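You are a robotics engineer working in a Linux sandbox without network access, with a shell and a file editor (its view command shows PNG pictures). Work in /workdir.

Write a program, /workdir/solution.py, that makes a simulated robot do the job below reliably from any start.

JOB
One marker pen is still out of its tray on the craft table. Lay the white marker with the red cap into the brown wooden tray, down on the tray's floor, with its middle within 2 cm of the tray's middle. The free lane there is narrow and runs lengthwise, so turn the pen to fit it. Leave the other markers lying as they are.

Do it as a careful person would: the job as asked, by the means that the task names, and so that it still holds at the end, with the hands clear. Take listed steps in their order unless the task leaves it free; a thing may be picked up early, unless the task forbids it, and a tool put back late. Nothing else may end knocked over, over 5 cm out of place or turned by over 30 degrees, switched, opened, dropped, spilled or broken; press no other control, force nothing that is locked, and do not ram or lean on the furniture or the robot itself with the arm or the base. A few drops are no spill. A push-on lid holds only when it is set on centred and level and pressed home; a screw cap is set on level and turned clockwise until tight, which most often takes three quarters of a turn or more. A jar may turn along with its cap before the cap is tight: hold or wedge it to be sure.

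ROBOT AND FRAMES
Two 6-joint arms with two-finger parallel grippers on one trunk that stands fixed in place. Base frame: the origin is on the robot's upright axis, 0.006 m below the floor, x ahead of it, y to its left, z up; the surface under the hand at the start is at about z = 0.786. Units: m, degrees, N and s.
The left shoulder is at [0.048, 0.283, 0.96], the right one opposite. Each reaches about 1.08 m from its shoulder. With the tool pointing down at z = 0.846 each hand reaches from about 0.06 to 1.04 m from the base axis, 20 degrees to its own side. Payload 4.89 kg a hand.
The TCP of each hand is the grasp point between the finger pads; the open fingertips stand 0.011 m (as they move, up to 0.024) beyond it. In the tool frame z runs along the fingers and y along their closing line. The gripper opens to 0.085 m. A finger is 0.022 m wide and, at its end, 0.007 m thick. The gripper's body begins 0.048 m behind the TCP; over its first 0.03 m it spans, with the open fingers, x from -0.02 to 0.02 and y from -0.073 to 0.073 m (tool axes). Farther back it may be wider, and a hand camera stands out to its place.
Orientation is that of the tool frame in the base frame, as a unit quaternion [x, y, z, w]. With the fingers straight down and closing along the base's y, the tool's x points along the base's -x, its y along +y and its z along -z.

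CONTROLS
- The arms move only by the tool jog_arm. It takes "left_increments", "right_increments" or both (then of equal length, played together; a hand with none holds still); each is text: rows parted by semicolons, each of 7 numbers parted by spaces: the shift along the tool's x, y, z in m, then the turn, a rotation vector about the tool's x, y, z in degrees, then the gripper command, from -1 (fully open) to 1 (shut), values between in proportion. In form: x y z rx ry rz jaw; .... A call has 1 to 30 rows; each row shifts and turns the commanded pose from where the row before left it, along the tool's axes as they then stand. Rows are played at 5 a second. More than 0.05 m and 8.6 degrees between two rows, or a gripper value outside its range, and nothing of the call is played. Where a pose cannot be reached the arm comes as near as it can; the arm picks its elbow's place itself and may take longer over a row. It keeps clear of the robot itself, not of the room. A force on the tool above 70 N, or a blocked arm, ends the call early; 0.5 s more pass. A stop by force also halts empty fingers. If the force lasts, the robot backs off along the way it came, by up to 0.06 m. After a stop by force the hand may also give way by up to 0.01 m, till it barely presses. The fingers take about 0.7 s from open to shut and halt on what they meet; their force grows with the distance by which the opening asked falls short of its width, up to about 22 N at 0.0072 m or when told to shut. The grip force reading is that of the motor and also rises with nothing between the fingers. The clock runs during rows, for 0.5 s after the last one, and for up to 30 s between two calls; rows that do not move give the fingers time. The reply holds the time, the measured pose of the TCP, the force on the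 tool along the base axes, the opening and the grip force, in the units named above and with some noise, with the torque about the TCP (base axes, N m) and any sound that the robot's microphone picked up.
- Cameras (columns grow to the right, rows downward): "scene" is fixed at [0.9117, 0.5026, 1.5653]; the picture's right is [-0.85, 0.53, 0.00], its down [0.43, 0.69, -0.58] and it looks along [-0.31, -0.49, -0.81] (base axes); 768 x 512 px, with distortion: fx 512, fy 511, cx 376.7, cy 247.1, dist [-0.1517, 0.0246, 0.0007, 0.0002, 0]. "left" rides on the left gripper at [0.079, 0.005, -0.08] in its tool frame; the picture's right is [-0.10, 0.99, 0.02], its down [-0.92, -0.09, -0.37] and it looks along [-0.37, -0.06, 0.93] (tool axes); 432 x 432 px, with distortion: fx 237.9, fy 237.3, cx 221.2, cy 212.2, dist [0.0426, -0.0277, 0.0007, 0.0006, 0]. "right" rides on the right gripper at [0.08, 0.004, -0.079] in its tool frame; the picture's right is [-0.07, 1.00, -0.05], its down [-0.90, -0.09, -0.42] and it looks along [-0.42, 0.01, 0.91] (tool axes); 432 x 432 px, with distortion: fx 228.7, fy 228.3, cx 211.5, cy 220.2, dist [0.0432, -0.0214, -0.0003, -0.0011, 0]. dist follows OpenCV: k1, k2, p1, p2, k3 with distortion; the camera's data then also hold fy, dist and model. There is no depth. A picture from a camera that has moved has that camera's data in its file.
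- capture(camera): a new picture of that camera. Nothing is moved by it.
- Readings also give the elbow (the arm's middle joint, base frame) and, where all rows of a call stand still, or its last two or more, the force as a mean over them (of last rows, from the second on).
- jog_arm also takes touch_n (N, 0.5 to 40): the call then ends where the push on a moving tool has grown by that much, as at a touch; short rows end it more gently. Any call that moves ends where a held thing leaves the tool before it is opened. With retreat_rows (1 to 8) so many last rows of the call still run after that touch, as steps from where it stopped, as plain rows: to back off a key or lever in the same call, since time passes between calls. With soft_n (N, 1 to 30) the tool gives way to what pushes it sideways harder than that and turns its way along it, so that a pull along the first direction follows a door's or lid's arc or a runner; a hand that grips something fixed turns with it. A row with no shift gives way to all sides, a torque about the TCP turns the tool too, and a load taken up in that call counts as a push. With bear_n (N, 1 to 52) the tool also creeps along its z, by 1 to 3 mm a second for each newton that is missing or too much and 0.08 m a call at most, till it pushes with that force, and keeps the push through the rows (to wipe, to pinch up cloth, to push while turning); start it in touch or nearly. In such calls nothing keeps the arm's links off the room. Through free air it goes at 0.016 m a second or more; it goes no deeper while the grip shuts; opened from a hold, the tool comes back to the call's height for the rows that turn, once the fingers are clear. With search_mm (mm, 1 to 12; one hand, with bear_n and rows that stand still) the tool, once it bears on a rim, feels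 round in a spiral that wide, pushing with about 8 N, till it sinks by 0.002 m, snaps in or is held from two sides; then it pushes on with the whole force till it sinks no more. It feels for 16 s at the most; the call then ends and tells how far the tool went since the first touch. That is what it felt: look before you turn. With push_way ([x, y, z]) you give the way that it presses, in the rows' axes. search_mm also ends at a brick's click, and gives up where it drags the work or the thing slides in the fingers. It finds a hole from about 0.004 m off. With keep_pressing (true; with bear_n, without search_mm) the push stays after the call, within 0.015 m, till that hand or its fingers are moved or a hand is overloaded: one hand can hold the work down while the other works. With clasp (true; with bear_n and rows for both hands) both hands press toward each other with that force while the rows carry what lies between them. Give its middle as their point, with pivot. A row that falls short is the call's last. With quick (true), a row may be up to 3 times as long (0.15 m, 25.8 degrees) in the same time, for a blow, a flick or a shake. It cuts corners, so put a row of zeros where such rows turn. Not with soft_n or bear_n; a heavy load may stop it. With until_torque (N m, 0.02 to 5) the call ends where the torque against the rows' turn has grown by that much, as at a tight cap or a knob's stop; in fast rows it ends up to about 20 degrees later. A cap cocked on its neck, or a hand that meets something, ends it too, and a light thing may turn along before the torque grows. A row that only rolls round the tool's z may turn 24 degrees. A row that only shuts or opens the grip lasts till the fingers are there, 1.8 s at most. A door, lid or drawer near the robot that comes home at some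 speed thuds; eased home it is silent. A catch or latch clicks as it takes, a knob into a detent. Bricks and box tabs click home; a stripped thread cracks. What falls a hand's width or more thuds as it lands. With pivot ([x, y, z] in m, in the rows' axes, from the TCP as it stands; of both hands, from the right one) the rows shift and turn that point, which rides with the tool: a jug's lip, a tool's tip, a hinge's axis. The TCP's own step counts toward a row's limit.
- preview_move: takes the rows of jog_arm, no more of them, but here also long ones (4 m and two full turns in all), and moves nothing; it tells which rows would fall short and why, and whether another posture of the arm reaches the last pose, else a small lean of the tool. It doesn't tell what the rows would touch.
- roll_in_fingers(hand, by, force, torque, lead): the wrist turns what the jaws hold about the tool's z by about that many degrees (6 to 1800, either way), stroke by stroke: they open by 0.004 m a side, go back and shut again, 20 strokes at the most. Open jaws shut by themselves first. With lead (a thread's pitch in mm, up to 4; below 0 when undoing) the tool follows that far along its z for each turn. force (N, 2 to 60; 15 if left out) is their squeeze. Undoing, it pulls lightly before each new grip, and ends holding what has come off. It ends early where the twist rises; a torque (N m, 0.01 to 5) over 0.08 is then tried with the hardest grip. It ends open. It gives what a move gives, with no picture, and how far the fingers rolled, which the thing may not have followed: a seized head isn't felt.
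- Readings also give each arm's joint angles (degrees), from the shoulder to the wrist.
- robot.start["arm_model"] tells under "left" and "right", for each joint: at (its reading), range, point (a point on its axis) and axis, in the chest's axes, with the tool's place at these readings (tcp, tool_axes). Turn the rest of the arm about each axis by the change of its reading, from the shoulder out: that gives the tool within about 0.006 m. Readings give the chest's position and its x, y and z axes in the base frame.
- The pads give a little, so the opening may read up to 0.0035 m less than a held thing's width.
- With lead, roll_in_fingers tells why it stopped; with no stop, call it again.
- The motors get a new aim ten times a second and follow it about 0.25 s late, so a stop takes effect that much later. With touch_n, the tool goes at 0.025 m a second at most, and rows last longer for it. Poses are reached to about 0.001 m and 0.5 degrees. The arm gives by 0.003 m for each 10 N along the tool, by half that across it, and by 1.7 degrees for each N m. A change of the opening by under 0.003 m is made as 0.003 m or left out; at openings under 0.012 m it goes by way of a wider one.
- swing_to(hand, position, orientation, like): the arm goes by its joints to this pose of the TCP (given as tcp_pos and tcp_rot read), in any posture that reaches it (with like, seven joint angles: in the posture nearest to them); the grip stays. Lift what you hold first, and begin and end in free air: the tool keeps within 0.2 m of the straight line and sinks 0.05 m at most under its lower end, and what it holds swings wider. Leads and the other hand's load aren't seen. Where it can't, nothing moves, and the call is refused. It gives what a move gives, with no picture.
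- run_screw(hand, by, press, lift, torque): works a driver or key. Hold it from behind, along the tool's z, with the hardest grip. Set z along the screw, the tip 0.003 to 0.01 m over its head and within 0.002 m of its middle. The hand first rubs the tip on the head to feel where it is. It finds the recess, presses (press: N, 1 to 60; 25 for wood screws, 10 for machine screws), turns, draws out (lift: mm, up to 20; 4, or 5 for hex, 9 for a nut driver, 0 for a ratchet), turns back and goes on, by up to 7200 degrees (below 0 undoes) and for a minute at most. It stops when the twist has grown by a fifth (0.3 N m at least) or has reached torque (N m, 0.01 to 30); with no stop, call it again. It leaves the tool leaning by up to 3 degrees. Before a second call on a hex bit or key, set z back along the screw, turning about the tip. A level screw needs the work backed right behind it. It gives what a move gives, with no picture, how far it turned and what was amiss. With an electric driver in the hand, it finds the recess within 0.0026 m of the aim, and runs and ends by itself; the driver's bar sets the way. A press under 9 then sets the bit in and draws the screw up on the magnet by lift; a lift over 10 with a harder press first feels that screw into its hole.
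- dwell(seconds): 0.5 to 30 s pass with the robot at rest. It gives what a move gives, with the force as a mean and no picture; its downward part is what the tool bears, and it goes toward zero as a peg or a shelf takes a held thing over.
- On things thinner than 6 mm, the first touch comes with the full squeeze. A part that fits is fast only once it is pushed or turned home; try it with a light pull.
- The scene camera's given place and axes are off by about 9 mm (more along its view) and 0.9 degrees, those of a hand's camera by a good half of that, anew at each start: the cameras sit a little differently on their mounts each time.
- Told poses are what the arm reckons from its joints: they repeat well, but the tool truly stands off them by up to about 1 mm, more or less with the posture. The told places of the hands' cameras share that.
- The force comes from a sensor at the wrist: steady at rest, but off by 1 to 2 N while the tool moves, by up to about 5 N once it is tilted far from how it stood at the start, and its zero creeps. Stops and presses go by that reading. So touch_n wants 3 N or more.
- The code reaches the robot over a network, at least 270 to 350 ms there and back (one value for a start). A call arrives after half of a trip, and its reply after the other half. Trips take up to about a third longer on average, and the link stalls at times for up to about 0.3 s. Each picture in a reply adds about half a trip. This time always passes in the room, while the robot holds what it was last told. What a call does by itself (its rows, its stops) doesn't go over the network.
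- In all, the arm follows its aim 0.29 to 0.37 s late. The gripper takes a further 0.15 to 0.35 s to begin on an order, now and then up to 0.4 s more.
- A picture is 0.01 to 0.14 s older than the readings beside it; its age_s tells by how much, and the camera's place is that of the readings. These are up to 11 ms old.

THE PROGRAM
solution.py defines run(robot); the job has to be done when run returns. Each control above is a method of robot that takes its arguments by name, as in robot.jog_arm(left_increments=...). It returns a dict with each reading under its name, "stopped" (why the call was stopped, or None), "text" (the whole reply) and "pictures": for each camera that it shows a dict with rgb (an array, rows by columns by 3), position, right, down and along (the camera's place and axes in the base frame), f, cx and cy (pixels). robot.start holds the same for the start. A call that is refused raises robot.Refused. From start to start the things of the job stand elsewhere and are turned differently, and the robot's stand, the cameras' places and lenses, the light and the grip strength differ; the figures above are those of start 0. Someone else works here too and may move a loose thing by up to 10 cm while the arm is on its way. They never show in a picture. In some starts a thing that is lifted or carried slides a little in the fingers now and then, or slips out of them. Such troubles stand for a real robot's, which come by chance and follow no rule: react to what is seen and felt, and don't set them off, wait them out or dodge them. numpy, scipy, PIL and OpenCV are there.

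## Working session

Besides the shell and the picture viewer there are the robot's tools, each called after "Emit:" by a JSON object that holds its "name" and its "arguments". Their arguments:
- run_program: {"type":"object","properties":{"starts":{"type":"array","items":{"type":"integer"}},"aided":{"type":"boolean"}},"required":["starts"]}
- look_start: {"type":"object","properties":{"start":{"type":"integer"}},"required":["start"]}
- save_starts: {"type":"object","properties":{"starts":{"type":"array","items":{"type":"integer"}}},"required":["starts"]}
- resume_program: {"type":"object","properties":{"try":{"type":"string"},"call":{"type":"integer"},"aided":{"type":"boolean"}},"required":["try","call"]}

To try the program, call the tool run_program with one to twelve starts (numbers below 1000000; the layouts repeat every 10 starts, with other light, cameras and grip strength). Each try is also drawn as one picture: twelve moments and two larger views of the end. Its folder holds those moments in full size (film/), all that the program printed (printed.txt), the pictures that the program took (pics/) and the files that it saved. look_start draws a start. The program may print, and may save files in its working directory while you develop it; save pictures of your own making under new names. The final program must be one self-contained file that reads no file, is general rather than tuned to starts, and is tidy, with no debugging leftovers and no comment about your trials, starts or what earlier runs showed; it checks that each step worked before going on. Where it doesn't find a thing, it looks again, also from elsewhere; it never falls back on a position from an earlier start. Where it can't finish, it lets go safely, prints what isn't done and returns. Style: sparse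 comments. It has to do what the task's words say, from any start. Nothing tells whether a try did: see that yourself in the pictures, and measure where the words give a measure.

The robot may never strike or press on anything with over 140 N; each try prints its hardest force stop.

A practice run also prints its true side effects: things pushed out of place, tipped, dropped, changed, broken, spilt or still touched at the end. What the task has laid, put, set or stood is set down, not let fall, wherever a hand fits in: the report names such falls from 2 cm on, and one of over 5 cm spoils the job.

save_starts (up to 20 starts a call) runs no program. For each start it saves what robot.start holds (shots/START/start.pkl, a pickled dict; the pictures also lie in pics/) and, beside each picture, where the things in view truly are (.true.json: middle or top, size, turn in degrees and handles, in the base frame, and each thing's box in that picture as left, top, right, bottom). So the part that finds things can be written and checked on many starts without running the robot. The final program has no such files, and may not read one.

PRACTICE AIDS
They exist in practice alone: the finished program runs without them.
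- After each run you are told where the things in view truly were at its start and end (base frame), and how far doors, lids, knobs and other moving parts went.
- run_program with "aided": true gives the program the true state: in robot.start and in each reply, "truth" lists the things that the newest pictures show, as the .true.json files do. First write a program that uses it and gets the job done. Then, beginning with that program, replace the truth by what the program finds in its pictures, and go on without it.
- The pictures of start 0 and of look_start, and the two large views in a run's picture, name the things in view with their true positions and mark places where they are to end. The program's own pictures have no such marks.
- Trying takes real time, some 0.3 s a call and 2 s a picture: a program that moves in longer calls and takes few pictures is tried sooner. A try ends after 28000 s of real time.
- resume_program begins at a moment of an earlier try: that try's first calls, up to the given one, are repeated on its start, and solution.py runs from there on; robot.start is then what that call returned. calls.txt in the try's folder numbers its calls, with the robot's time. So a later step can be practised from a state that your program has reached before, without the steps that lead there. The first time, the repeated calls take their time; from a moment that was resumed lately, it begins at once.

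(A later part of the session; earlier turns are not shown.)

Emit:
{"name": "run_program", "arguments": {"starts": [100,101,102,103,104,105,106,107,108,109]}}

```text
start 100: the program ran to its end; ended at 55 s after 30 calls; force stops 0; side effects: none; picture: runs/014_start100/film.png
truly, at the start (base frame, m): marker pen middle [0.706, -0.162, 0.793], turned 110.0 degrees; game piece tray inside top [0.901, 0.155, 0.79], turned 115.0 degrees; marker pen middle [0.887, 0.186, 0.797], turned 25.0 degrees; marker pen middle [0.915, 0.126, 0.797], turned 25.0 degrees; label maker clear button middle [0.795, -0.316, 0.825], slid to -0.0 (shut 0.0, open 0.003); label maker b key middle [0.789, -0.362, 0.825], slid to -0.0 (shut 0.0, open 0.003); label maker v key middle [0.8, -0.348, 0.825], slid to -0.0 (shut 0.0, open 0.003); label maker c key middle [0.811, -0.334, 0.825], slid to -0.0 (shut 0.0, open 0.003); label maker x key middle [0.823, -0.32, 0.825], slid to -0.0 (shut 0.0, open 0.003); label maker z key middle [0.834, -0.306, 0.825], slid to -0.0 (shut 0.0, open 0.003); label maker g key middle [0.811, -0.368, 0.825], slid to -0.0 (shut 0.0, open 0.003); label maker f key middle [0.822, -0.354, 0.825], slid to -0.0 (shut 0.0, open 0.003); label maker d key middle [0.833, -0.34, 0.825], slid to -0.0 (shut 0.0, open 0.003); label maker s key middle [0.845, -0.326, 0.825], slid to -0.0 (shut 0.0, open 0.003); label maker a key middle [0.856, -0.312, 0.825], slid to -0.0 (shut 0.0, open 0.003); label maker y key middle [0.821, -0.388, 0.825], slid to -0.0 (shut 0.0, open 0.003)
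truly, at the end (base frame, m): marker pen middle [0.901, 0.155, 0.797], turned 26.0 degrees; game piece tray inside top [0.901, 0.155, 0.79], turned 115.0 degrees; marker pen middle [0.887, 0.186, 0.797], turned 25.0 degrees; marker pen middle [0.915, 0.126, 0.797], turned 25.0 degrees; game piece tray middle [0.901, 0.155, 0.796], turned 115.0 degrees; gift card middle [0.411, -0.533, 0.786], turned -131.0 degrees; gift card middle [0.31, -0.657, 0.786], turned -126.0 degrees; rubber stamp middle [0.485, -0.696, 0.822], turned -129.0 degrees; rubber stamp middle [0.535, -0.634, 0.822], turned -129.0 degrees; knitting mill yarn guide middle [0.652, -0.719, 0.968], slid to 0.0 (shut 0.0, open 0.014); paint dauber middle [0.901, -0.102, 0.828], turned 30.0 degrees; ink pad middle [0.4, -0.769, 0.793], turned -129.0 degrees; dish of pink paint middle [1.069, -0.029, 0.798], turned 102.0 degrees; yarn ball middle [0.618, -0.547, 0.821], turned -14.0 degrees; ticket in a laminating pouch middle [1.152, 0.089, 0.786], turned 141.0 degrees; badge blank with its print middle [1.247, 0.181, 0.788], turned 80.0 degrees
truly, parts that move: label maker clear button slides from 0 (shut) to 3 (open) mm: -0 at the start, -0 to -0 on the way, -0 at the end; label maker b key slides from 0 (shut) to 3 (open) mm: -0 at the start, -0 to -0 on the way, -0 at the end; label maker v key slides from 0 (shut) to 3 (open) mm: -0 at the start, -0 to -0 on the way, -0 at the end; label maker c key slides from 0 (shut) to 3 (open) mm: -0 at the start, -0 to -0 on the way, -0 at the end; label maker x key slides from 0 (shut) to 3 (open) mm: -0 at the start, -0 to -0 on the way, -0 at the end; label maker z key slides from 0 (shut) to 3 (open) mm: -0 at the start, -0 to -0 on the way, -0 at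 the end; label maker g key slides from 0 (shut) to 3 (open) mm: -0 at the start, -0 to -0 on the way, -0 at the end; label maker f key slides from 0 (shut) to 3 (open) mm: -0 at the start, -0 to -0 on the way, -0 at the end
Done: the red marker lies in the tray's free lane.

start 101: the program ran to its end; ended at 48 s after 27 calls; force stops 0; side effects: none; picture: runs/014_start101/film.png
truly, at the start (base frame, m): marker pen middle [0.312, -0.092, 0.78], turned 148.0 degrees; game piece tray inside top [0.355, 0.065, 0.777], turned 98.0 degrees; marker pen middle [0.35, 0.097, 0.784], turned 8.0 degrees; marker pen middle [0.359, 0.032, 0.784], turned 8.0 degrees; badge press ram middle [0.742, 0.492, 0.898], slid to -0.0 (shut 0.0, open 0.064); laminator inlet roller middle [0.777, 0.213, 0.812], slid to -0.0 (shut 0.0, open 0.003); label maker power switch middle [0.575, -0.285, 0.815], slid to 0.0 (shut 0.0, open 0.014); laminator middle [0.805, 0.214, 0.816], turned -87.0 degrees; badge blank with its print middle [0.547, 0.324, 0.776], turned 115.0 degrees; label maker q key middle [0.533, -0.305, 0.812], slid to -0.0 (shut 0.0, open 0.003); label maker w key middle [0.542, -0.32, 0.812], slid to -0.0 (shut 0.0, open 0.003); label maker e key middle [0.552, -0.336, 0.812], slid to -0.0 (shut 0.0, open 0.003); laminator mode dial middle [0.804, 0.109, 0.867], turned to 0.0 degrees (shut 0.0, open 120.0); paint dauber middle [0.525, -0.141, 0.816], turned 37.0 degrees; label maker a key middle [0.52, -0.324, 0.812], slid to -0.0 (shut 0.0, open 0.003); badge blank with its print middle [0.559, 0.41, 0.776], turned 145.0 degrees
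truly, at the end (base frame, m): marker pen middle [0.359, 0.066, 0.784], turned -172.0 degrees; game piece tray inside top [0.355, 0.065, 0.777], turned 98.0 degrees; marker pen middle [0.35, 0.097, 0.784], turned 8.0 degrees; marker pen middle [0.359, 0.032, 0.784], turned 8.0 degrees; game piece tray middle [0.355, 0.065, 0.783], turned 98.0 degrees; dish of pink paint middle [0.537, -0.018, 0.786], turned 93.0 degrees; ticket in a laminating pouch middle [0.523, 0.186, 0.774], turned -174.0 degrees; yarn ball middle [0.564, -0.638, 0.809], turned 28.0 degrees; paint dauber middle [0.525, -0.141, 0.816], turned 37.0 degrees; label maker print button middle [0.548, -0.451, 0.812], slid to -0.0 (shut 0.0, open 0.003); gift card middle [0.4, -0.765, 0.774], turned -90.0 degrees; label maker clear button middle [0.505, -0.384, 0.812], slid to -0.0 (shut 0.0, open 0.003); label maker m key middle [0.565, -0.434, 0.812], slid to -0.0 (shut 0.0, open 0.003); label maker n key middle [0.556, -0.419, 0.812], slid to -0.0 (shut 0.0, open 0.003); label maker b key middle [0.546, -0.404, 0.812], slid to -0.0 (shut 0.0, open 0.003); label maker v key middle [0.536, -0.389, 0.812], slid to -0.0 (shut 0.0, open 0.003)
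truly, parts that move: badge press ram slides from 0 (shut) to 64 (open) mm: -0 at the start, -0 to -0 on the way, -0 at the end; laminator inlet roller slides from 0 (shut) to 3 (open) mm: -0 at the start, -0 to -0 on the way, -0 at the end; label maker power switch slides from 0 (shut) to 14 (open) mm: 0 at the start, 0 to 0 on the way, 0 at the end; label maker q key slides from 0 (shut) to 3 (open) mm: -0 at the start, -0 to -0 on the way, -0 at the end; label maker w key slides from 0 (shut) to 3 (open) mm: -0 at the start, -0 to -0 on the way, -0 at the end; label maker e key slides from 0 (shut) to 3 (open) mm: -0 at the start, -0 to -0 on the way, -0 at the end; laminator mode dial turns from 0 (shut) to 120 (open) degrees: 0 at the start, 0 to 0 on the way, 0 at the end; label maker a key slides from 0 (shut) to 3 (open) mm: -0 at the start, -0 to -0 on the way, -0 at the end
Done: the red marker lies in the tray's free lane.

start 102: the program ran to its end; ended at 51 s after 28 calls; force stops 0; side effects: none; picture: runs/014_start102/film.png
truly, at the start (base frame, m): marker pen middle [0.767, -0.666, 0.796], turned 156.0 degrees; game piece tray inside top [0.736, -0.375, 0.793], turned -149.0 degrees; marker pen middle [0.708, -0.392, 0.8], turned 121.0 degrees; marker pen middle [0.764, -0.358, 0.8], turned 121.0 degrees; plywood door sign middle [0.659, 0.191, 0.795], turned -84.0 degrees; game piece tray middle [0.736, -0.375, 0.799], turned -149.0 degrees
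truly, at the end (base frame, m): marker pen middle [0.737, -0.377, 0.8], turned 121.0 degrees; game piece tray inside top [0.736, -0.375, 0.793], turned -149.0 degrees; marker pen middle [0.708, -0.392, 0.8], turned 121.0 degrees; marker pen middle [0.764, -0.358, 0.8], turned 121.0 degrees; game piece tray middle [0.736, -0.375, 0.799], turned -149.0 degrees; dish of pink paint middle [0.891, -0.35, 0.802], turned 138.0 degrees; paint dauber middle [0.892, -0.485, 0.832], turned 90.0 degrees; ticket in a laminating pouch middle [0.877, -0.204, 0.79], turned -176.0 degrees; badge blank with its print middle [0.879, -0.074, 0.792], turned 123.0 degrees; label maker power switch middle [0.902, -0.709, 0.831], slid to 0.0 (shut 0.0, open 0.014); label maker q key middle [0.867, -0.741, 0.828], slid to -0.0 (shut 0.0, open 0.003)
truly, parts that move: label maker power switch slides from 0 (shut) to 14 (open) mm: 0 at the start, 0 to 0 on the way, 0 at the end; label maker q key slides from 0 (shut) to 3 (open) mm: -0 at the start, -0 to -0 on the way, -0 at the end; label maker w key slides from 0 (shut) to 3 (open) mm: -0 at the start, -0 to -0 on the way, -0 at the end; label maker a key slides from 0 (shut) to 3 (open) mm: -0 at the start, -0 to -0 on the way, -0 at the end; label maker e key slides from 0 (shut) to 3 (open) mm: -0 at the start, -0 to -0 on the way, -0 at the end; label maker s key slides from 0 (shut) to 3 (open) mm: -0 at the start, -0 to -0 on the way, -0 at the end; label maker z key slides from 0 (shut) to 3 (open) mm: -0 at the start, -0 to -0 on the way, -0 at the end; label maker d key slides from 0 (shut) to 3 (open) mm: -0 at the start, -0 to -0 on the way, -0 at the end
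Done: the red marker lies in the tray's free lane.

start 103: the program ran to its end; ended at 51 s after 28 calls; force stops 0; side effects: none; picture: runs/014_start103/film.png
truly, at the start (base frame, m): marker pen middle [0.365, -0.153, 0.784], turned 140.0 degrees; game piece tray inside top [0.469, 0.16, 0.781], turned 134.0 degrees; marker pen middle [0.446, 0.184, 0.788], turned 44.0 degrees; marker pen middle [0.492, 0.136, 0.788], turned 44.0 degrees; label maker power switch middle [0.69, -0.38, 0.819], slid to 0.0 (shut 0.0, open 0.014); label maker q key middle [0.644, -0.369, 0.816], slid to -0.0 (shut 0.0, open 0.003); label maker w key middle [0.642, -0.386, 0.816], slid to -0.0 (shut 0.0, open 0.003); label maker a key middle [0.623, -0.375, 0.816], slid to -0.0 (shut 0.0, open 0.003); paint dauber middle [0.629, -0.212, 0.819], turned 121.0 degrees; label maker s key middle [0.621, -0.393, 0.816], slid to -0.0 (shut 0.0, open 0.003); label maker e key middle [0.64, -0.404, 0.816], slid to -0.0 (shut 0.0, open 0.003); label maker z key middle [0.601, -0.382, 0.816], slid to -0.0 (shut 0.0, open 0.003); photo printer print button middle [0.883, -0.275, 0.866], slid to -0.0 (shut 0.0, open 0.003); label maker d key middle [0.619, -0.411, 0.816], slid to -0.0 (shut 0.0, open 0.003); label maker r key middle [0.638, -0.422, 0.816], slid to -0.0 (shut 0.0, open 0.003); label maker x key middle [0.599, -0.4, 0.816], slid to -0.0 (shut 0.0, open 0.003)
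truly, at the end (base frame, m): marker pen middle [0.473, 0.162, 0.788], turned -136.0 degrees; game piece tray inside top [0.469, 0.16, 0.781], turned 134.0 degrees; marker pen middle [0.446, 0.184, 0.788], turned 44.0 degrees; marker pen middle [0.492, 0.136, 0.788], turned 44.0 degrees; game piece tray middle [0.469, 0.16, 0.787], turned 134.0 degrees; ticket in a laminating pouch middle [0.656, 0.122, 0.777], turned 174.0 degrees; badge blank with its print middle [0.687, 0.26, 0.779], turned 114.0 degrees; dish of pink paint middle [0.59, -0.06, 0.789], turned 138.0 degrees; label maker print button middle [0.564, -0.491, 0.816], slid to -0.0 (shut 0.0, open 0.003); yarn ball middle [0.549, -0.701, 0.812], turned 19.0 degrees; label maker m key middle [0.589, -0.489, 0.816], slid to -0.0 (shut 0.0, open 0.003); label maker l key middle [0.607, -0.518, 0.816], slid to -0.0 (shut 0.0, open 0.003); label maker n key middle [0.591, -0.471, 0.816], slid to -0.0 (shut 0.0, open 0.003); label maker k key middle [0.609, -0.5, 0.816], slid to -0.0 (shut 0.0, open 0.003); label maker b key middle [0.593, -0.453, 0.816], slid to -0.0 (shut 0.0, open 0.003); gift card middle [0.367, -0.802, 0.777], turned -99.0 degrees
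truly, parts that move: label maker power switch slides from 0 (shut) to 14 (open) mm: 0 at the start, 0 to 0 on the way, 0 at the end; label maker q key slides from 0 (shut) to 3 (open) mm: -0 at the start, -0 to -0 on the way, -0 at the end; label maker w key slides from 0 (shut) to 3 (open) mm: -0 at the start, -0 to -0 on the way, -0 at the end; label maker a key slides from 0 (shut) to 3 (open) mm: -0 at the start, -0 to -0 on the way, -0 at the end; label maker s key slides from 0 (shut) to 3 (open) mm: -0 at the start, -0 to -0 on the way, -0 at the end; label maker e key slides from 0 (shut) to 3 (open) mm: -0 at the start, -0 to -0 on the way, -0 at the end; label maker z key slides from 0 (shut) to 3 (open) mm: -0 at the start, -0 to -0 on the way, -0 at the end; photo printer print button slides from 0 (shut) to 3 (open) mm: -0 at the start, -0 to -0 on the way, -0 at the end
Done: the red marker lies in the tray's free lane.

start 104: the program ran to its end; ended at 61 s after 36 calls; force stops 0; side effects: none; picture: runs/014_start104/film.png
truly, at the start (base frame, m): marker pen middle [0.38, -0.146, 0.796], turned 144.0 degrees; game piece tray inside top [0.358, 0.158, 0.793], turned 33.0 degrees; marker pen middle [0.385, 0.176, 0.8], turned -57.0 degrees; marker pen middle [0.33, 0.14, 0.8], turned -57.0 degrees; label maker power switch middle [0.626, -0.336, 0.831], slid to 0.0 (shut 0.0, open 0.014); label maker q key middle [0.579, -0.33, 0.828], slid to -0.0 (shut 0.0, open 0.003); label maker a key middle [0.558, -0.339, 0.828], slid to -0.0 (shut 0.0, open 0.003); label maker w key middle [0.579, -0.348, 0.828], slid to -0.0 (shut 0.0, open 0.003); label maker s key middle [0.558, -0.357, 0.828], slid to -0.0 (shut 0.0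, open 0.003); label maker e key middle [0.578, -0.366, 0.828], slid to -0.0 (shut 0.0, open 0.003); label maker z key middle [0.537, -0.347, 0.828], slid to -0.0 (shut 0.0, open 0.003); paint dauber middle [0.546, -0.179, 0.832], turned 70.0 degrees; label maker d key middle [0.557, -0.375, 0.828], slid to -0.0 (shut 0.0, open 0.003); label maker x key middle [0.536, -0.365, 0.828], slid to -0.0 (shut 0.0, open 0.003); label maker r key middle [0.578, -0.384, 0.828], slid to -0.0 (shut 0.0, open 0.003); label maker c key middle [0.536, -0.383, 0.828], slid to -0.0 (shut 0.0, open 0.003)
truly, at the end (base frame, m): marker pen middle [0.36, 0.156, 0.8], turned 124.0 degrees; game piece tray inside top [0.358, 0.158, 0.793], turned 33.0 degrees; marker pen middle [0.385, 0.176, 0.8], turned -57.0 degrees; marker pen middle [0.33, 0.14, 0.8], turned -57.0 degrees; game piece tray middle [0.358, 0.158, 0.799], turned 33.0 degrees; ticket in a laminating pouch middle [0.537, 0.16, 0.79], turned 180.0 degrees; yarn ball middle [0.52, -0.67, 0.825], turned 25.0 degrees; label maker print button middle [0.512, -0.46, 0.828], slid to -0.0 (shut 0.0, open 0.003); label maker m key middle [0.536, -0.455, 0.828], slid to -0.0 (shut 0.0, open 0.003); badge blank with its print middle [0.548, 0.292, 0.792], turned 121.0 degrees; label maker l key middle [0.557, -0.483, 0.828], slid to -0.0 (shut 0.0, open 0.003); label maker n key middle [0.536, -0.437, 0.828], slid to -0.0 (shut 0.0, open 0.003); label maker k key middle [0.557, -0.465, 0.828], slid to -0.0 (shut 0.0, open 0.003); label maker p key middle [0.578, -0.492, 0.828], slid to -0.0 (shut 0.0, open 0.003); label maker j key middle [0.557, -0.447, 0.828], slid to -0.0 (shut 0.0, open 0.003); label maker b key middle [0.536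, -0.419, 0.828], slid to -0.0 (shut 0.0, open 0.003)
truly, parts that move: label maker power switch slides from 0 (shut) to 14 (open) mm: 0 at the start, 0 to 0 on the way, 0 at the end; label maker q key slides from 0 (shut) to 3 (open) mm: -0 at the start, -0 to -0 on the way, -0 at the end; label maker a key slides from 0 (shut) to 3 (open) mm: -0 at the start, -0 to -0 on the way, -0 at the end; label maker w key slides from 0 (shut) to 3 (open) mm: -0 at the start, -0 to -0 on the way, -0 at the end; label maker s key slides from 0 (shut) to 3 (open) mm: -0 at the start, -0 to -0 on the way, -0 at the end; label maker e key slides from 0 (shut) to 3 (open) mm: -0 at the start, -0 to -0 on the way, -0 at the end; label maker z key slides from 0 (shut) to 3 (open) mm: -0 at the start, -0 to -0 on the way, -0 at the end; label maker d key slides from 0 (shut) to 3 (open) mm: -0 at the start, -0 to -0 on the way, -0 at the end
Setback: the marker is no longer where it was measured.
Done: the red marker lies in the tray's free lane.

start 105: the program ran to its end; ended at 52 s after 27 calls; force stops 0; side effects: none; picture: runs/014_start105/film.png
truly, at the start (base frame, m): marker pen middle [0.345, -0.216, 0.794], turned 142.0 degrees; game piece tray inside top [0.41, 0.236, 0.791], turned -81.0 degrees; marker pen middle [0.415, 0.203, 0.798], turned -171.0 degrees; marker pen middle [0.404, 0.268, 0.798], turned -171.0 degrees; paint dauber middle [0.581, -0.218, 0.83], turned 85.0 degrees; label maker q key middle [0.623, -0.421, 0.826], slid to -0.0 (shut 0.0, open 0.003); label maker a key middle [0.602, -0.429, 0.826], slid to -0.0 (shut 0.0, open 0.003); label maker z key middle [0.58, -0.436, 0.826], slid to -0.0 (shut 0.0,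 open 0.003); label maker w key middle [0.622, -0.439, 0.826], slid to -0.0 (shut 0.0, open 0.003); label maker s key middle [0.6, -0.446, 0.826], slid to -0.0 (shut 0.0, open 0.003); label maker power switch middle [0.67, -0.431, 0.829], slid to 0.0 (shut 0.0, open 0.014); label maker x key middle [0.579, -0.454, 0.826], slid to -0.0 (shut 0.0, open 0.003); label maker e key middle [0.62, -0.457, 0.826], slid to -0.0 (shut 0.0, open 0.003); label maker d key middle [0.599, -0.464, 0.826], slid to -0.0 (shut 0.0, open 0.003); label maker clear button middle [0.553, -0.467, 0.826], slid to -0.0 (shut 0.0, open 0.003); label maker c key middle [0.577, -0.472, 0.826], slid to -0.0 (shut 0.0, open 0.003)
truly, at the end (base frame, m): marker pen middle [0.411, 0.236, 0.798], turned -170.0 degrees; game piece tray inside top [0.41, 0.236, 0.791], turned -81.0 degrees; marker pen middle [0.415, 0.203, 0.798], turned -171.0 degrees; marker pen middle [0.404, 0.268, 0.798], turned -171.0 degrees; game piece tray middle [0.41, 0.236, 0.797], turned -81.0 degrees; plywood door sign middle [0.451, 0.456, 0.793], turned -128.0 degrees; badge blank with its print middle [0.637, 0.211, 0.79], turned 108.0 degrees; ticket in a laminating pouch middle [0.482, 0.687, 0.788], turned -95.0 degrees; badge blank with its print middle [0.646, 0.286, 0.79], turned 144.0 degrees; ticket in a laminating pouch middle [0.604, 0.062, 0.788], turned -174.0 degrees; badge blank with its print middle [0.665, 0.356, 0.79], turned 165.0 degrees; coaster with a transfer middle [0.624, 0.46, 0.789], turned -92.0 degrees; coaster with a transfer middle [0.633, 0.565, 0.789], turned -98.0 degrees; coaster with a transfer middle [0.641, 0.67, 0.789], turned -94.0 degrees
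truly, parts that move: label maker q key slides from 0 (shut) to 3 (open) mm: -0 at the start, -0 to -0 on the way, -0 at the end; label maker a key slides from 0 (shut) to 3 (open) mm: -0 at the start, -0 to -0 on the way, -0 at the end; label maker z key slides from 0 (shut) to 3 (open) mm: -0 at the start, -0 to -0 on the way, -0 at the end; label maker w key slides from 0 (shut) to 3 (open) mm: -0 at the start, -0 to -0 on the way, -0 at the end; label maker s key slides from 0 (shut) to 3 (open) mm: -0 at the start, -0 to -0 on the way, -0 at the end; label maker power switch slides from 0 (shut) to 14 (open) mm: 0 at the start, 0 to 0 on the way, 0 at the end; label maker x key slides from 0 (shut) to 3 (open) mm: -0 at the start, -0 to -0 on the way, -0 at the end; label maker e key slides from 0 (shut) to 3 (open) mm: -0 at the start, -0 to -0 on the way, -0 at the end
Done: the red marker lies in the tray's free lane.

start 106: the program ran to its end; ended at 56 s after 29 calls; force stops 0; side effects: none; picture: runs/014_start106/film.png
truly, at the start (base frame, m): marker pen middle [0.398, -0.261, 0.795], turned 141.0 degrees; game piece tray inside top [0.339, -0.076, 0.792], turned 131.0 degrees; marker pen middle [0.317, -0.05, 0.799], turned 41.0 degrees; marker pen middle [0.36, -0.1, 0.799], turned 41.0 degrees; knitting mill yarn guide middle [0.636, -0.727, 0.97], slid to 0.0 (shut 0.0, open 0.014); yarn ball middle [0.496, -0.558, 0.823], turned 75.0 degrees; label maker p key middle [0.558, -0.447, 0.827], slid to -0.0 (shut 0.0, open 0.003); label maker l key middle [0.538, -0.435, 0.827], slid to -0.0 (shut 0.0, open 0.003); label maker o key middle [0.56, -0.429, 0.827], slid to -0.0 (shut 0.0, open 0.003); label maker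 k key middle [0.54, -0.418, 0.827], slid to -0.0 (shut 0.0, open 0.003); label maker i key middle [0.562, -0.411, 0.827], slid to -0.0 (shut 0.0, open 0.003); label maker m key middle [0.52, -0.406, 0.827], slid to -0.0 (shut 0.0, open 0.003); label maker j key middle [0.542, -0.4, 0.827], slid to -0.0 (shut 0.0, open 0.003); label maker print button middle [0.496, -0.409, 0.827], slid to -0.0 (shut 0.0, open 0.003); label maker u key middle [0.564, -0.393, 0.827], slid to -0.0 (shut 0.0, open 0.003); label maker n key middle [0.522, -0.388, 0.827], slid to -0.0 (shut 0.0, open 0.003)
truly, at the end (base frame, m): marker pen middle [0.341, -0.074, 0.799], turned -139.0 degrees; game piece tray inside top [0.339, -0.076, 0.792], turned 131.0 degrees; marker pen middle [0.317, -0.05, 0.799], turned 41.0 degrees; marker pen middle [0.36, -0.1, 0.799], turned 41.0 degrees; game piece tray middle [0.339, -0.076, 0.798], turned 131.0 degrees; paint dauber middle [0.493, -0.103, 0.831], turned 120.0 degrees; plywood door sign middle [0.337, 0.647, 0.794], turned -90.0 degrees; dish of pink paint middle [0.51, 0.077, 0.801], turned 72.0 degrees; label maker z key middle [0.531, -0.299, 0.827], slid to -0.0 (shut 0.0, open 0.003); label maker clear button middle [0.504, -0.329, 0.827], slid to -0.0 (shut 0.0, open 0.003); badge blank with its print middle [0.529, 0.434, 0.791], turned 150.0 degrees; label maker a key middle [0.553, -0.292, 0.827], slid to -0.0 (shut 0.0, open 0.003); label maker x key middle [0.53, -0.317, 0.827], slid to -0.0 (shut 0.0, open 0.003); label maker q key middle [0.575, -0.286, 0.827], slid to -0.0 (shut 0.0, open 0.003); label maker s key middle [0.551, -0.31, 0.827], slid to -0.0 (shut 0.0, open 0.003); label maker c key middle [0.528, -0.335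, 0.827], slid to -0.0 (shut 0.0, open 0.003)
truly, parts that move: knitting mill yarn guide slides from 0 (shut) to 14 (open) mm: 0 at the start, 0 to 0 on the way, 0 at the end; label maker p key slides from 0 (shut) to 3 (open) mm: -0 at the start, -0 to -0 on the way, -0 at the end; label maker l key slides from 0 (shut) to 3 (open) mm: -0 at the start, -0 to -0 on the way, -0 at the end; label maker o key slides from 0 (shut) to 3 (open) mm: -0 at the start, -0 to -0 on the way, -0 at the end; label maker k key slides from 0 (shut) to 3 (open) mm: -0 at the start, -0 to -0 on the way, -0 at the end; label maker i key slides from 0 (shut) to 3 (open) mm: -0 at the start, -0 to -0 on the way, -0 at the end; label maker m key slides from 0 (shut) to 3 (open) mm: -0 at the start, -0 to -0 on the way, -0 at the end; label maker j key slides from 0 (shut) to 3 (open) mm: -0 at the start, -0 to -0 on the way, -0 at the end
Done: the red marker lies in the tray's free lane.

start 107: the program ran to its end; ended at 52 s after 28 calls; force stops 0; side effects: none; picture: runs/014_start107/film.png
truly, at the start (base frame, m): marker pen middle [0.381, -0.309, 0.797], turned 145.0 degrees; game piece tray inside top [0.358, 0.016, 0.794], turned 101.0 degrees; marker pen middle [0.352, 0.049, 0.801], turned 11.0 degrees; marker pen middle [0.365, -0.016, 0.801], turned 11.0 degrees; label maker l key middle [0.539, -0.428, 0.828], slid to -0.0 (shut 0.0, open 0.003); label maker k key middle [0.538, -0.41, 0.828], slid to -0.0 (shut 0.0, open 0.003); label maker p key middle [0.56, -0.436, 0.828], slid to -0.0 (shut 0.0, open 0.003); label maker o key middle [0.559, -0.418, 0.828], slid to -0.0 (shut 0.0, open 0.003); label maker m key middle [0.516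, -0.403, 0.828], slid to -0.0 (shut 0.0, open 0.003); label maker i key middle [0.558, -0.4, 0.828], slid to -0.0 (shut 0.0, open 0.003); label maker j key middle [0.536, -0.392, 0.828], slid to -0.0 (shut 0.0, open 0.003); label maker print button middle [0.492, -0.409, 0.828], slid to -0.0 (shut 0.0, open 0.003); label maker n key middle [0.515, -0.385, 0.828], slid to -0.0 (shut 0.0, open 0.003); label maker u key middle [0.557, -0.382, 0.828], slid to -0.0 (shut 0.0, open 0.003); label maker h key middle [0.535, -0.374, 0.828], slid to -0.0 (shut 0.0, open 0.003); label maker b key middle [0.514, -0.367, 0.828], slid to -0.0 (shut 0.0, open 0.003)
truly, at the end (base frame, m): marker pen middle [0.361, 0.017, 0.801], turned -169.0 degrees; game piece tray inside top [0.358, 0.016, 0.794], turned 101.0 degrees; marker pen middle [0.352, 0.049, 0.801], turned 11.0 degrees; marker pen middle [0.365, -0.016, 0.801], turned 11.0 degrees; game piece tray middle [0.358, 0.016, 0.8], turned 101.0 degrees; plywood door sign middle [0.369, 0.668, 0.796], turned -92.0 degrees; paint dauber middle [0.524, -0.118, 0.832], turned 56.0 degrees; dish of pink paint middle [0.549, 0.097, 0.802], turned 73.0 degrees; coaster with a transfer middle [0.527, 0.621, 0.792], turned -90.0 degrees; ticket in a laminating pouch middle [0.486, 0.223, 0.79], turned 165.0 degrees; badge blank with its print middle [0.559, 0.52, 0.792], turned 170.0 degrees; coaster with a transfer middle [0.532, 0.726, 0.792], turned -96.0 degrees; badge blank with its print middle [0.558, 0.449, 0.792], turned 144.0 degrees; ticket in a laminating pouch middle [0.376, 0.843, 0.79], turned -92.0 degrees; label maker z key middle [0.509, -0.295, 0.828], slid to -0.0 (shut 0.0, open 0.003); label maker a key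 middle [0.529, -0.285, 0.828], slid to -0.0 (shut 0.0, open 0.003)
truly, parts that move: label maker l key slides from 0 (shut) to 3 (open) mm: -0 at the start, -0 to -0 on the way, -0 at the end; label maker k key slides from 0 (shut) to 3 (open) mm: -0 at the start, -0 to -0 on the way, -0 at the end; label maker p key slides from 0 (shut) to 3 (open) mm: -0 at the start, -0 to -0 on the way, -0 at the end; label maker o key slides from 0 (shut) to 3 (open) mm: -0 at the start, -0 to -0 on the way, -0 at the end; label maker m key slides from 0 (shut) to 3 (open) mm: -0 at the start, -0 to -0 on the way, -0 at the end; label maker i key slides from 0 (shut) to 3 (open) mm: -0 at the start, -0 to -0 on the way, -0 at the end; label maker j key slides from 0 (shut) to 3 (open) mm: -0 at the start, -0 to -0 on the way, -0 at the end; label maker print button slides from 0 (shut) to 3 (open) mm: -0 at the start, -0 to -0 on the way, -0 at the end
Done: the red marker lies in the tray's free lane.

start 108: the program ran to its end; ended at 51 s after 27 calls; force stops 0; side effects: none; picture: runs/014_start108/film.png
truly, at the start (base frame, m): marker pen middle [0.567, -0.178, 0.781], turned 156.0 degrees; game piece tray inside top [0.586, 0.178, 0.778], turned -177.0 degrees; marker pen middle [0.553, 0.176, 0.785], turned 93.0 degrees; marker pen middle [0.618, 0.18, 0.785], turned 93.0 degrees; label maker clear button middle [0.743, -0.296, 0.812], slid to -0.0 (shut 0.0, open 0.003); label maker print button middle [0.752, -0.376, 0.812], slid to -0.0 (shut 0.0, open 0.003); label maker b key middle [0.771, -0.333, 0.812], slid to -0.0 (shut 0.0, open 0.003); label maker v key middle [0.769, -0.315, 0.812], slid to -0.0 (shut 0.0, open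 0.003); label maker n key middle [0.773, -0.35, 0.812], slid to -0.0 (shut 0.0, open 0.003); label maker c key middle [0.767, -0.297, 0.812], slid to -0.0 (shut 0.0, open 0.003); label maker m key middle [0.775, -0.368, 0.812], slid to -0.0 (shut 0.0, open 0.003); label maker x key middle [0.765, -0.279, 0.812], slid to -0.0 (shut 0.0, open 0.003); label maker z key middle [0.763, -0.261, 0.812], slid to -0.0 (shut 0.0, open 0.003); label maker g key middle [0.791, -0.321, 0.812], slid to -0.0 (shut 0.0, open 0.003); label maker h key middle [0.793, -0.339, 0.812], slid to -0.0 (shut 0.0, open 0.003); label maker f key middle [0.789, -0.303, 0.812], slid to -0.0 (shut 0.0, open 0.003)
truly, at the end (base frame, m): marker pen middle [0.585, 0.18, 0.785], turned 93.0 degrees; game piece tray inside top [0.586, 0.178, 0.778], turned -177.0 degrees; marker pen middle [0.553, 0.176, 0.785], turned 93.0 degrees; marker pen middle [0.618, 0.18, 0.785], turned 93.0 degrees; game piece tray middle [0.586, 0.178, 0.784], turned -177.0 degrees; ticket in a laminating pouch middle [0.706, 0.243, 0.774], turned -174.0 degrees; dish of pink paint middle [0.731, 0.003, 0.786], turned 146.0 degrees; badge blank with its print middle [0.712, 0.381, 0.776], turned 118.0 degrees; paint dauber middle [0.696, -0.083, 0.816], turned 147.0 degrees; badge blank with its print middle [0.685, 0.461, 0.776], turned 147.0 degrees; gift card middle [0.627, -0.722, 0.774], turned -86.0 degrees; badge blank with its print middle [0.685, 0.535, 0.776], turned -179.0 degrees; laminator middle [0.968, 0.282, 0.816], turned -84.0 degrees
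truly, parts that move: label maker clear button slides from 0 (shut) to 3 (open) mm: -0 at the start, -0 to -0 on the way, -0 at the end; label maker print button slides from 0 (shut) to 3 (open) mm: -0 at the start, -0 to -0 on the way, -0 at the end; label maker b key slides from 0 (shut) to 3 (open) mm: -0 at the start, -0 to -0 on the way, -0 at the end; label maker v key slides from 0 (shut) to 3 (open) mm: -0 at the start, -0 to -0 on the way, -0 at the end; label maker n key slides from 0 (shut) to 3 (open) mm: -0 at the start, -0 to -0 on the way, -0 at the end; label maker c key slides from 0 (shut) to 3 (open) mm: -0 at the start, -0 to -0 on the way, -0 at the end; label maker m key slides from 0 (shut) to 3 (open) mm: -0 at the start, -0 to -0 on the way, -0 at the end; label maker x key slides from 0 (shut) to 3 (open) mm: -0 at the start, -0 to -0 on the way, -0 at the end
Done: the red marker lies in the tray's free lane.

start 109: the program ran to its end; ended at 52 s after 27 calls; force stops 0; side effects: none; picture: runs/014_start109/film.png
truly, at the start (base frame, m): marker pen middle [0.331, -0.181, 0.789], turned 138.0 degrees; game piece tray inside top [0.46, 0.205, 0.786], turned 176.0 degrees; marker pen middle [0.427, 0.207, 0.793], turned 86.0 degrees; marker pen middle [0.493, 0.203, 0.793], turned 86.0 degrees; badge blank with its print middle [0.637, 0.232, 0.784], turned 112.0 degrees; badge blank with its print middle [0.648, 0.309, 0.784], turned 145.0 degrees; paint dauber middle [0.586, -0.197, 0.824], turned 87.0 degrees; badge blank with its print middle [0.647, 0.381, 0.784], turned 168.0 degrees; badge press ram middle [0.846, 0.37, 0.906], slid to -0.0 (shut 0.0, open 0.064); game piece tray middle [0.46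, 0.205, 0.792], turned 176.0 degrees; ticket in a laminating pouch middle [0.616, 0.092, 0.782], turned 177.0 degrees; photo printer power switch middle [0.873, -0.175, 0.874], slid to 0.0 (shut 0.0, open 0.014); label maker q key middle [0.634, -0.399, 0.82], slid to -0.0 (shut 0.0, open 0.003); photo printer print button middle [0.867, -0.292, 0.87], slid to -0.0 (shut 0.0, open 0.003); label maker a key middle [0.612, -0.407, 0.82], slid to -0.0 (shut 0.0, open 0.003); label maker power switch middle [0.68, -0.407, 0.824], slid to 0.0 (shut 0.0, open 0.014)
truly, at the end (base frame, m): marker pen middle [0.461, 0.205, 0.793], turned 87.0 degrees; game piece tray inside top [0.46, 0.205, 0.786], turned 176.0 degrees; marker pen middle [0.427, 0.207, 0.793], turned 86.0 degrees; marker pen middle [0.493, 0.203, 0.793], turned 86.0 degrees; game piece tray middle [0.46, 0.205, 0.792], turned 176.0 degrees; badge blank with its print middle [0.637, 0.232, 0.784], turned 112.0 degrees; ticket in a laminating pouch middle [0.616, 0.092, 0.782], turned 177.0 degrees; badge blank with its print middle [0.648, 0.309, 0.784], turned 145.0 degrees; label maker print button middle [0.561, -0.526, 0.82], slid to -0.0 (shut 0.0, open 0.003); label maker m key middle [0.585, -0.522, 0.82], slid to -0.0 (shut 0.0, open 0.003); badge blank with its print middle [0.647, 0.381, 0.784], turned 168.0 degrees; label maker n key middle [0.586, -0.504, 0.82], slid to -0.0 (shut 0.0, open 0.003); label maker clear button middle [0.565, -0.446, 0.82], slid to -0.0 (shut 0.0, open 0.003); label maker b key middle [0.587, -0.486, 0.82], slid to -0.0 (shut 0.0, open 0.003); label maker l key middle [0.605, -0.55, 0.82], slid to -0.0 (shut 0.0, open 0.003); dish of pink paint middle [0.554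, -0.051, 0.794], turned 145.0 degrees
truly, parts that move: badge press ram slides from 0 (shut) to 64 (open) mm: -0 at the start, -0 to -0 on the way, -0 at the end; photo printer power switch slides from 0 (shut) to 14 (open) mm: 0 at the start, 0 to 0 on the way, 0 at the end; label maker q key slides from 0 (shut) to 3 (open) mm: -0 at the start, -0 to -0 on the way, -0 at the end; photo printer print button slides from 0 (shut) to 3 (open) mm: -0 at the start, -0 to -0 on the way, -0 at the end; label maker a key slides from 0 (shut) to 3 (open) mm: -0 at the start, -0 to -0 on the way, -0 at the end; label maker power switch slides from 0 (shut) to 14 (open) mm: 0 at the start, 0 to 0 on the way, 0 at the end; label maker print button slides from 0 (shut) to 3 (open) mm: -0 at the start, -0 to -0 on the way, -0 at the end; heat press heat dial turns from 0 (shut) to 120 (open) degrees: 0 at the start, 0 to 0 on the way, 0 at the end
Done: the red marker lies in the tray's free lane.
```

```bash
cd /workdir && cmp solution.py final_v1.py && echo same && wc -l solution.py && ls runs/014_start104 runs/014_start104/pics && cat runs/014_start104/printed.txt && cat runs/014_start104/calls.txt | cut -c1-160
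```

```text
same
901 solution.py
runs/014_start104:
calls.txt
film
film.png
pics
printed.txt
solution.py

runs/014_start104/pics:
000_left.json
000_left.png
000_right.json
000_right.png
000_scene.json
000_scene.png
004_left.json
004_left.png
006_left.json
006_left.png
009_left.json
009_left.png
011_left.json
011_left.png
015_left.json
015_left.png
017_left.json
017_left.png
020_left.json
020_left.png
024_left.json
024_left.png
026_left.json
026_left.png
030_left.json
030_left.png
032_left.json
032_left.png
041_left.json
041_left.png
044_left.json
044_left.png
Setback: the marker is no longer where it was measured.
Done: the red marker lies in the tray's free lane.
1 4.4 s jog_arm
2 7.4 s jog_arm
3 7.8 s capture
4 10.8 s jog_arm
5 11.2 s capture
6 13.2 s jog_arm
7 13.5 s capture
8 15.6 s jog_arm
9 15.9 s capture
10 18.0 s jog_arm
11 20.4 s jog_arm
12 20.8 s capture
13 22.6 s jog_arm
14 23.0 s capture
15 25.7 s jog_arm
16 26.0 s capture
17 30.0 s jog_arm
18 31.4 s jog_arm
19 31.7 s capture
20 33.7 s jog_arm
21 34.1 s capture
22 36.4 s jog_arm
23 39.6 s jog_arm
24 40.0 s capture
25 41.6 s jog_arm
26 42.0 s capture
27 46.3 s jog_arm
28 47.7 s jog_arm
29 49.3 s jog_arm
30 51.4 s jog_arm
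31 53.2 s jog_arm
32 55.5 s jog_arm
33 55.9 s capture
34 57.8 s jog_arm
35 58.2 s capture
36 60.7 s jog_arm
```

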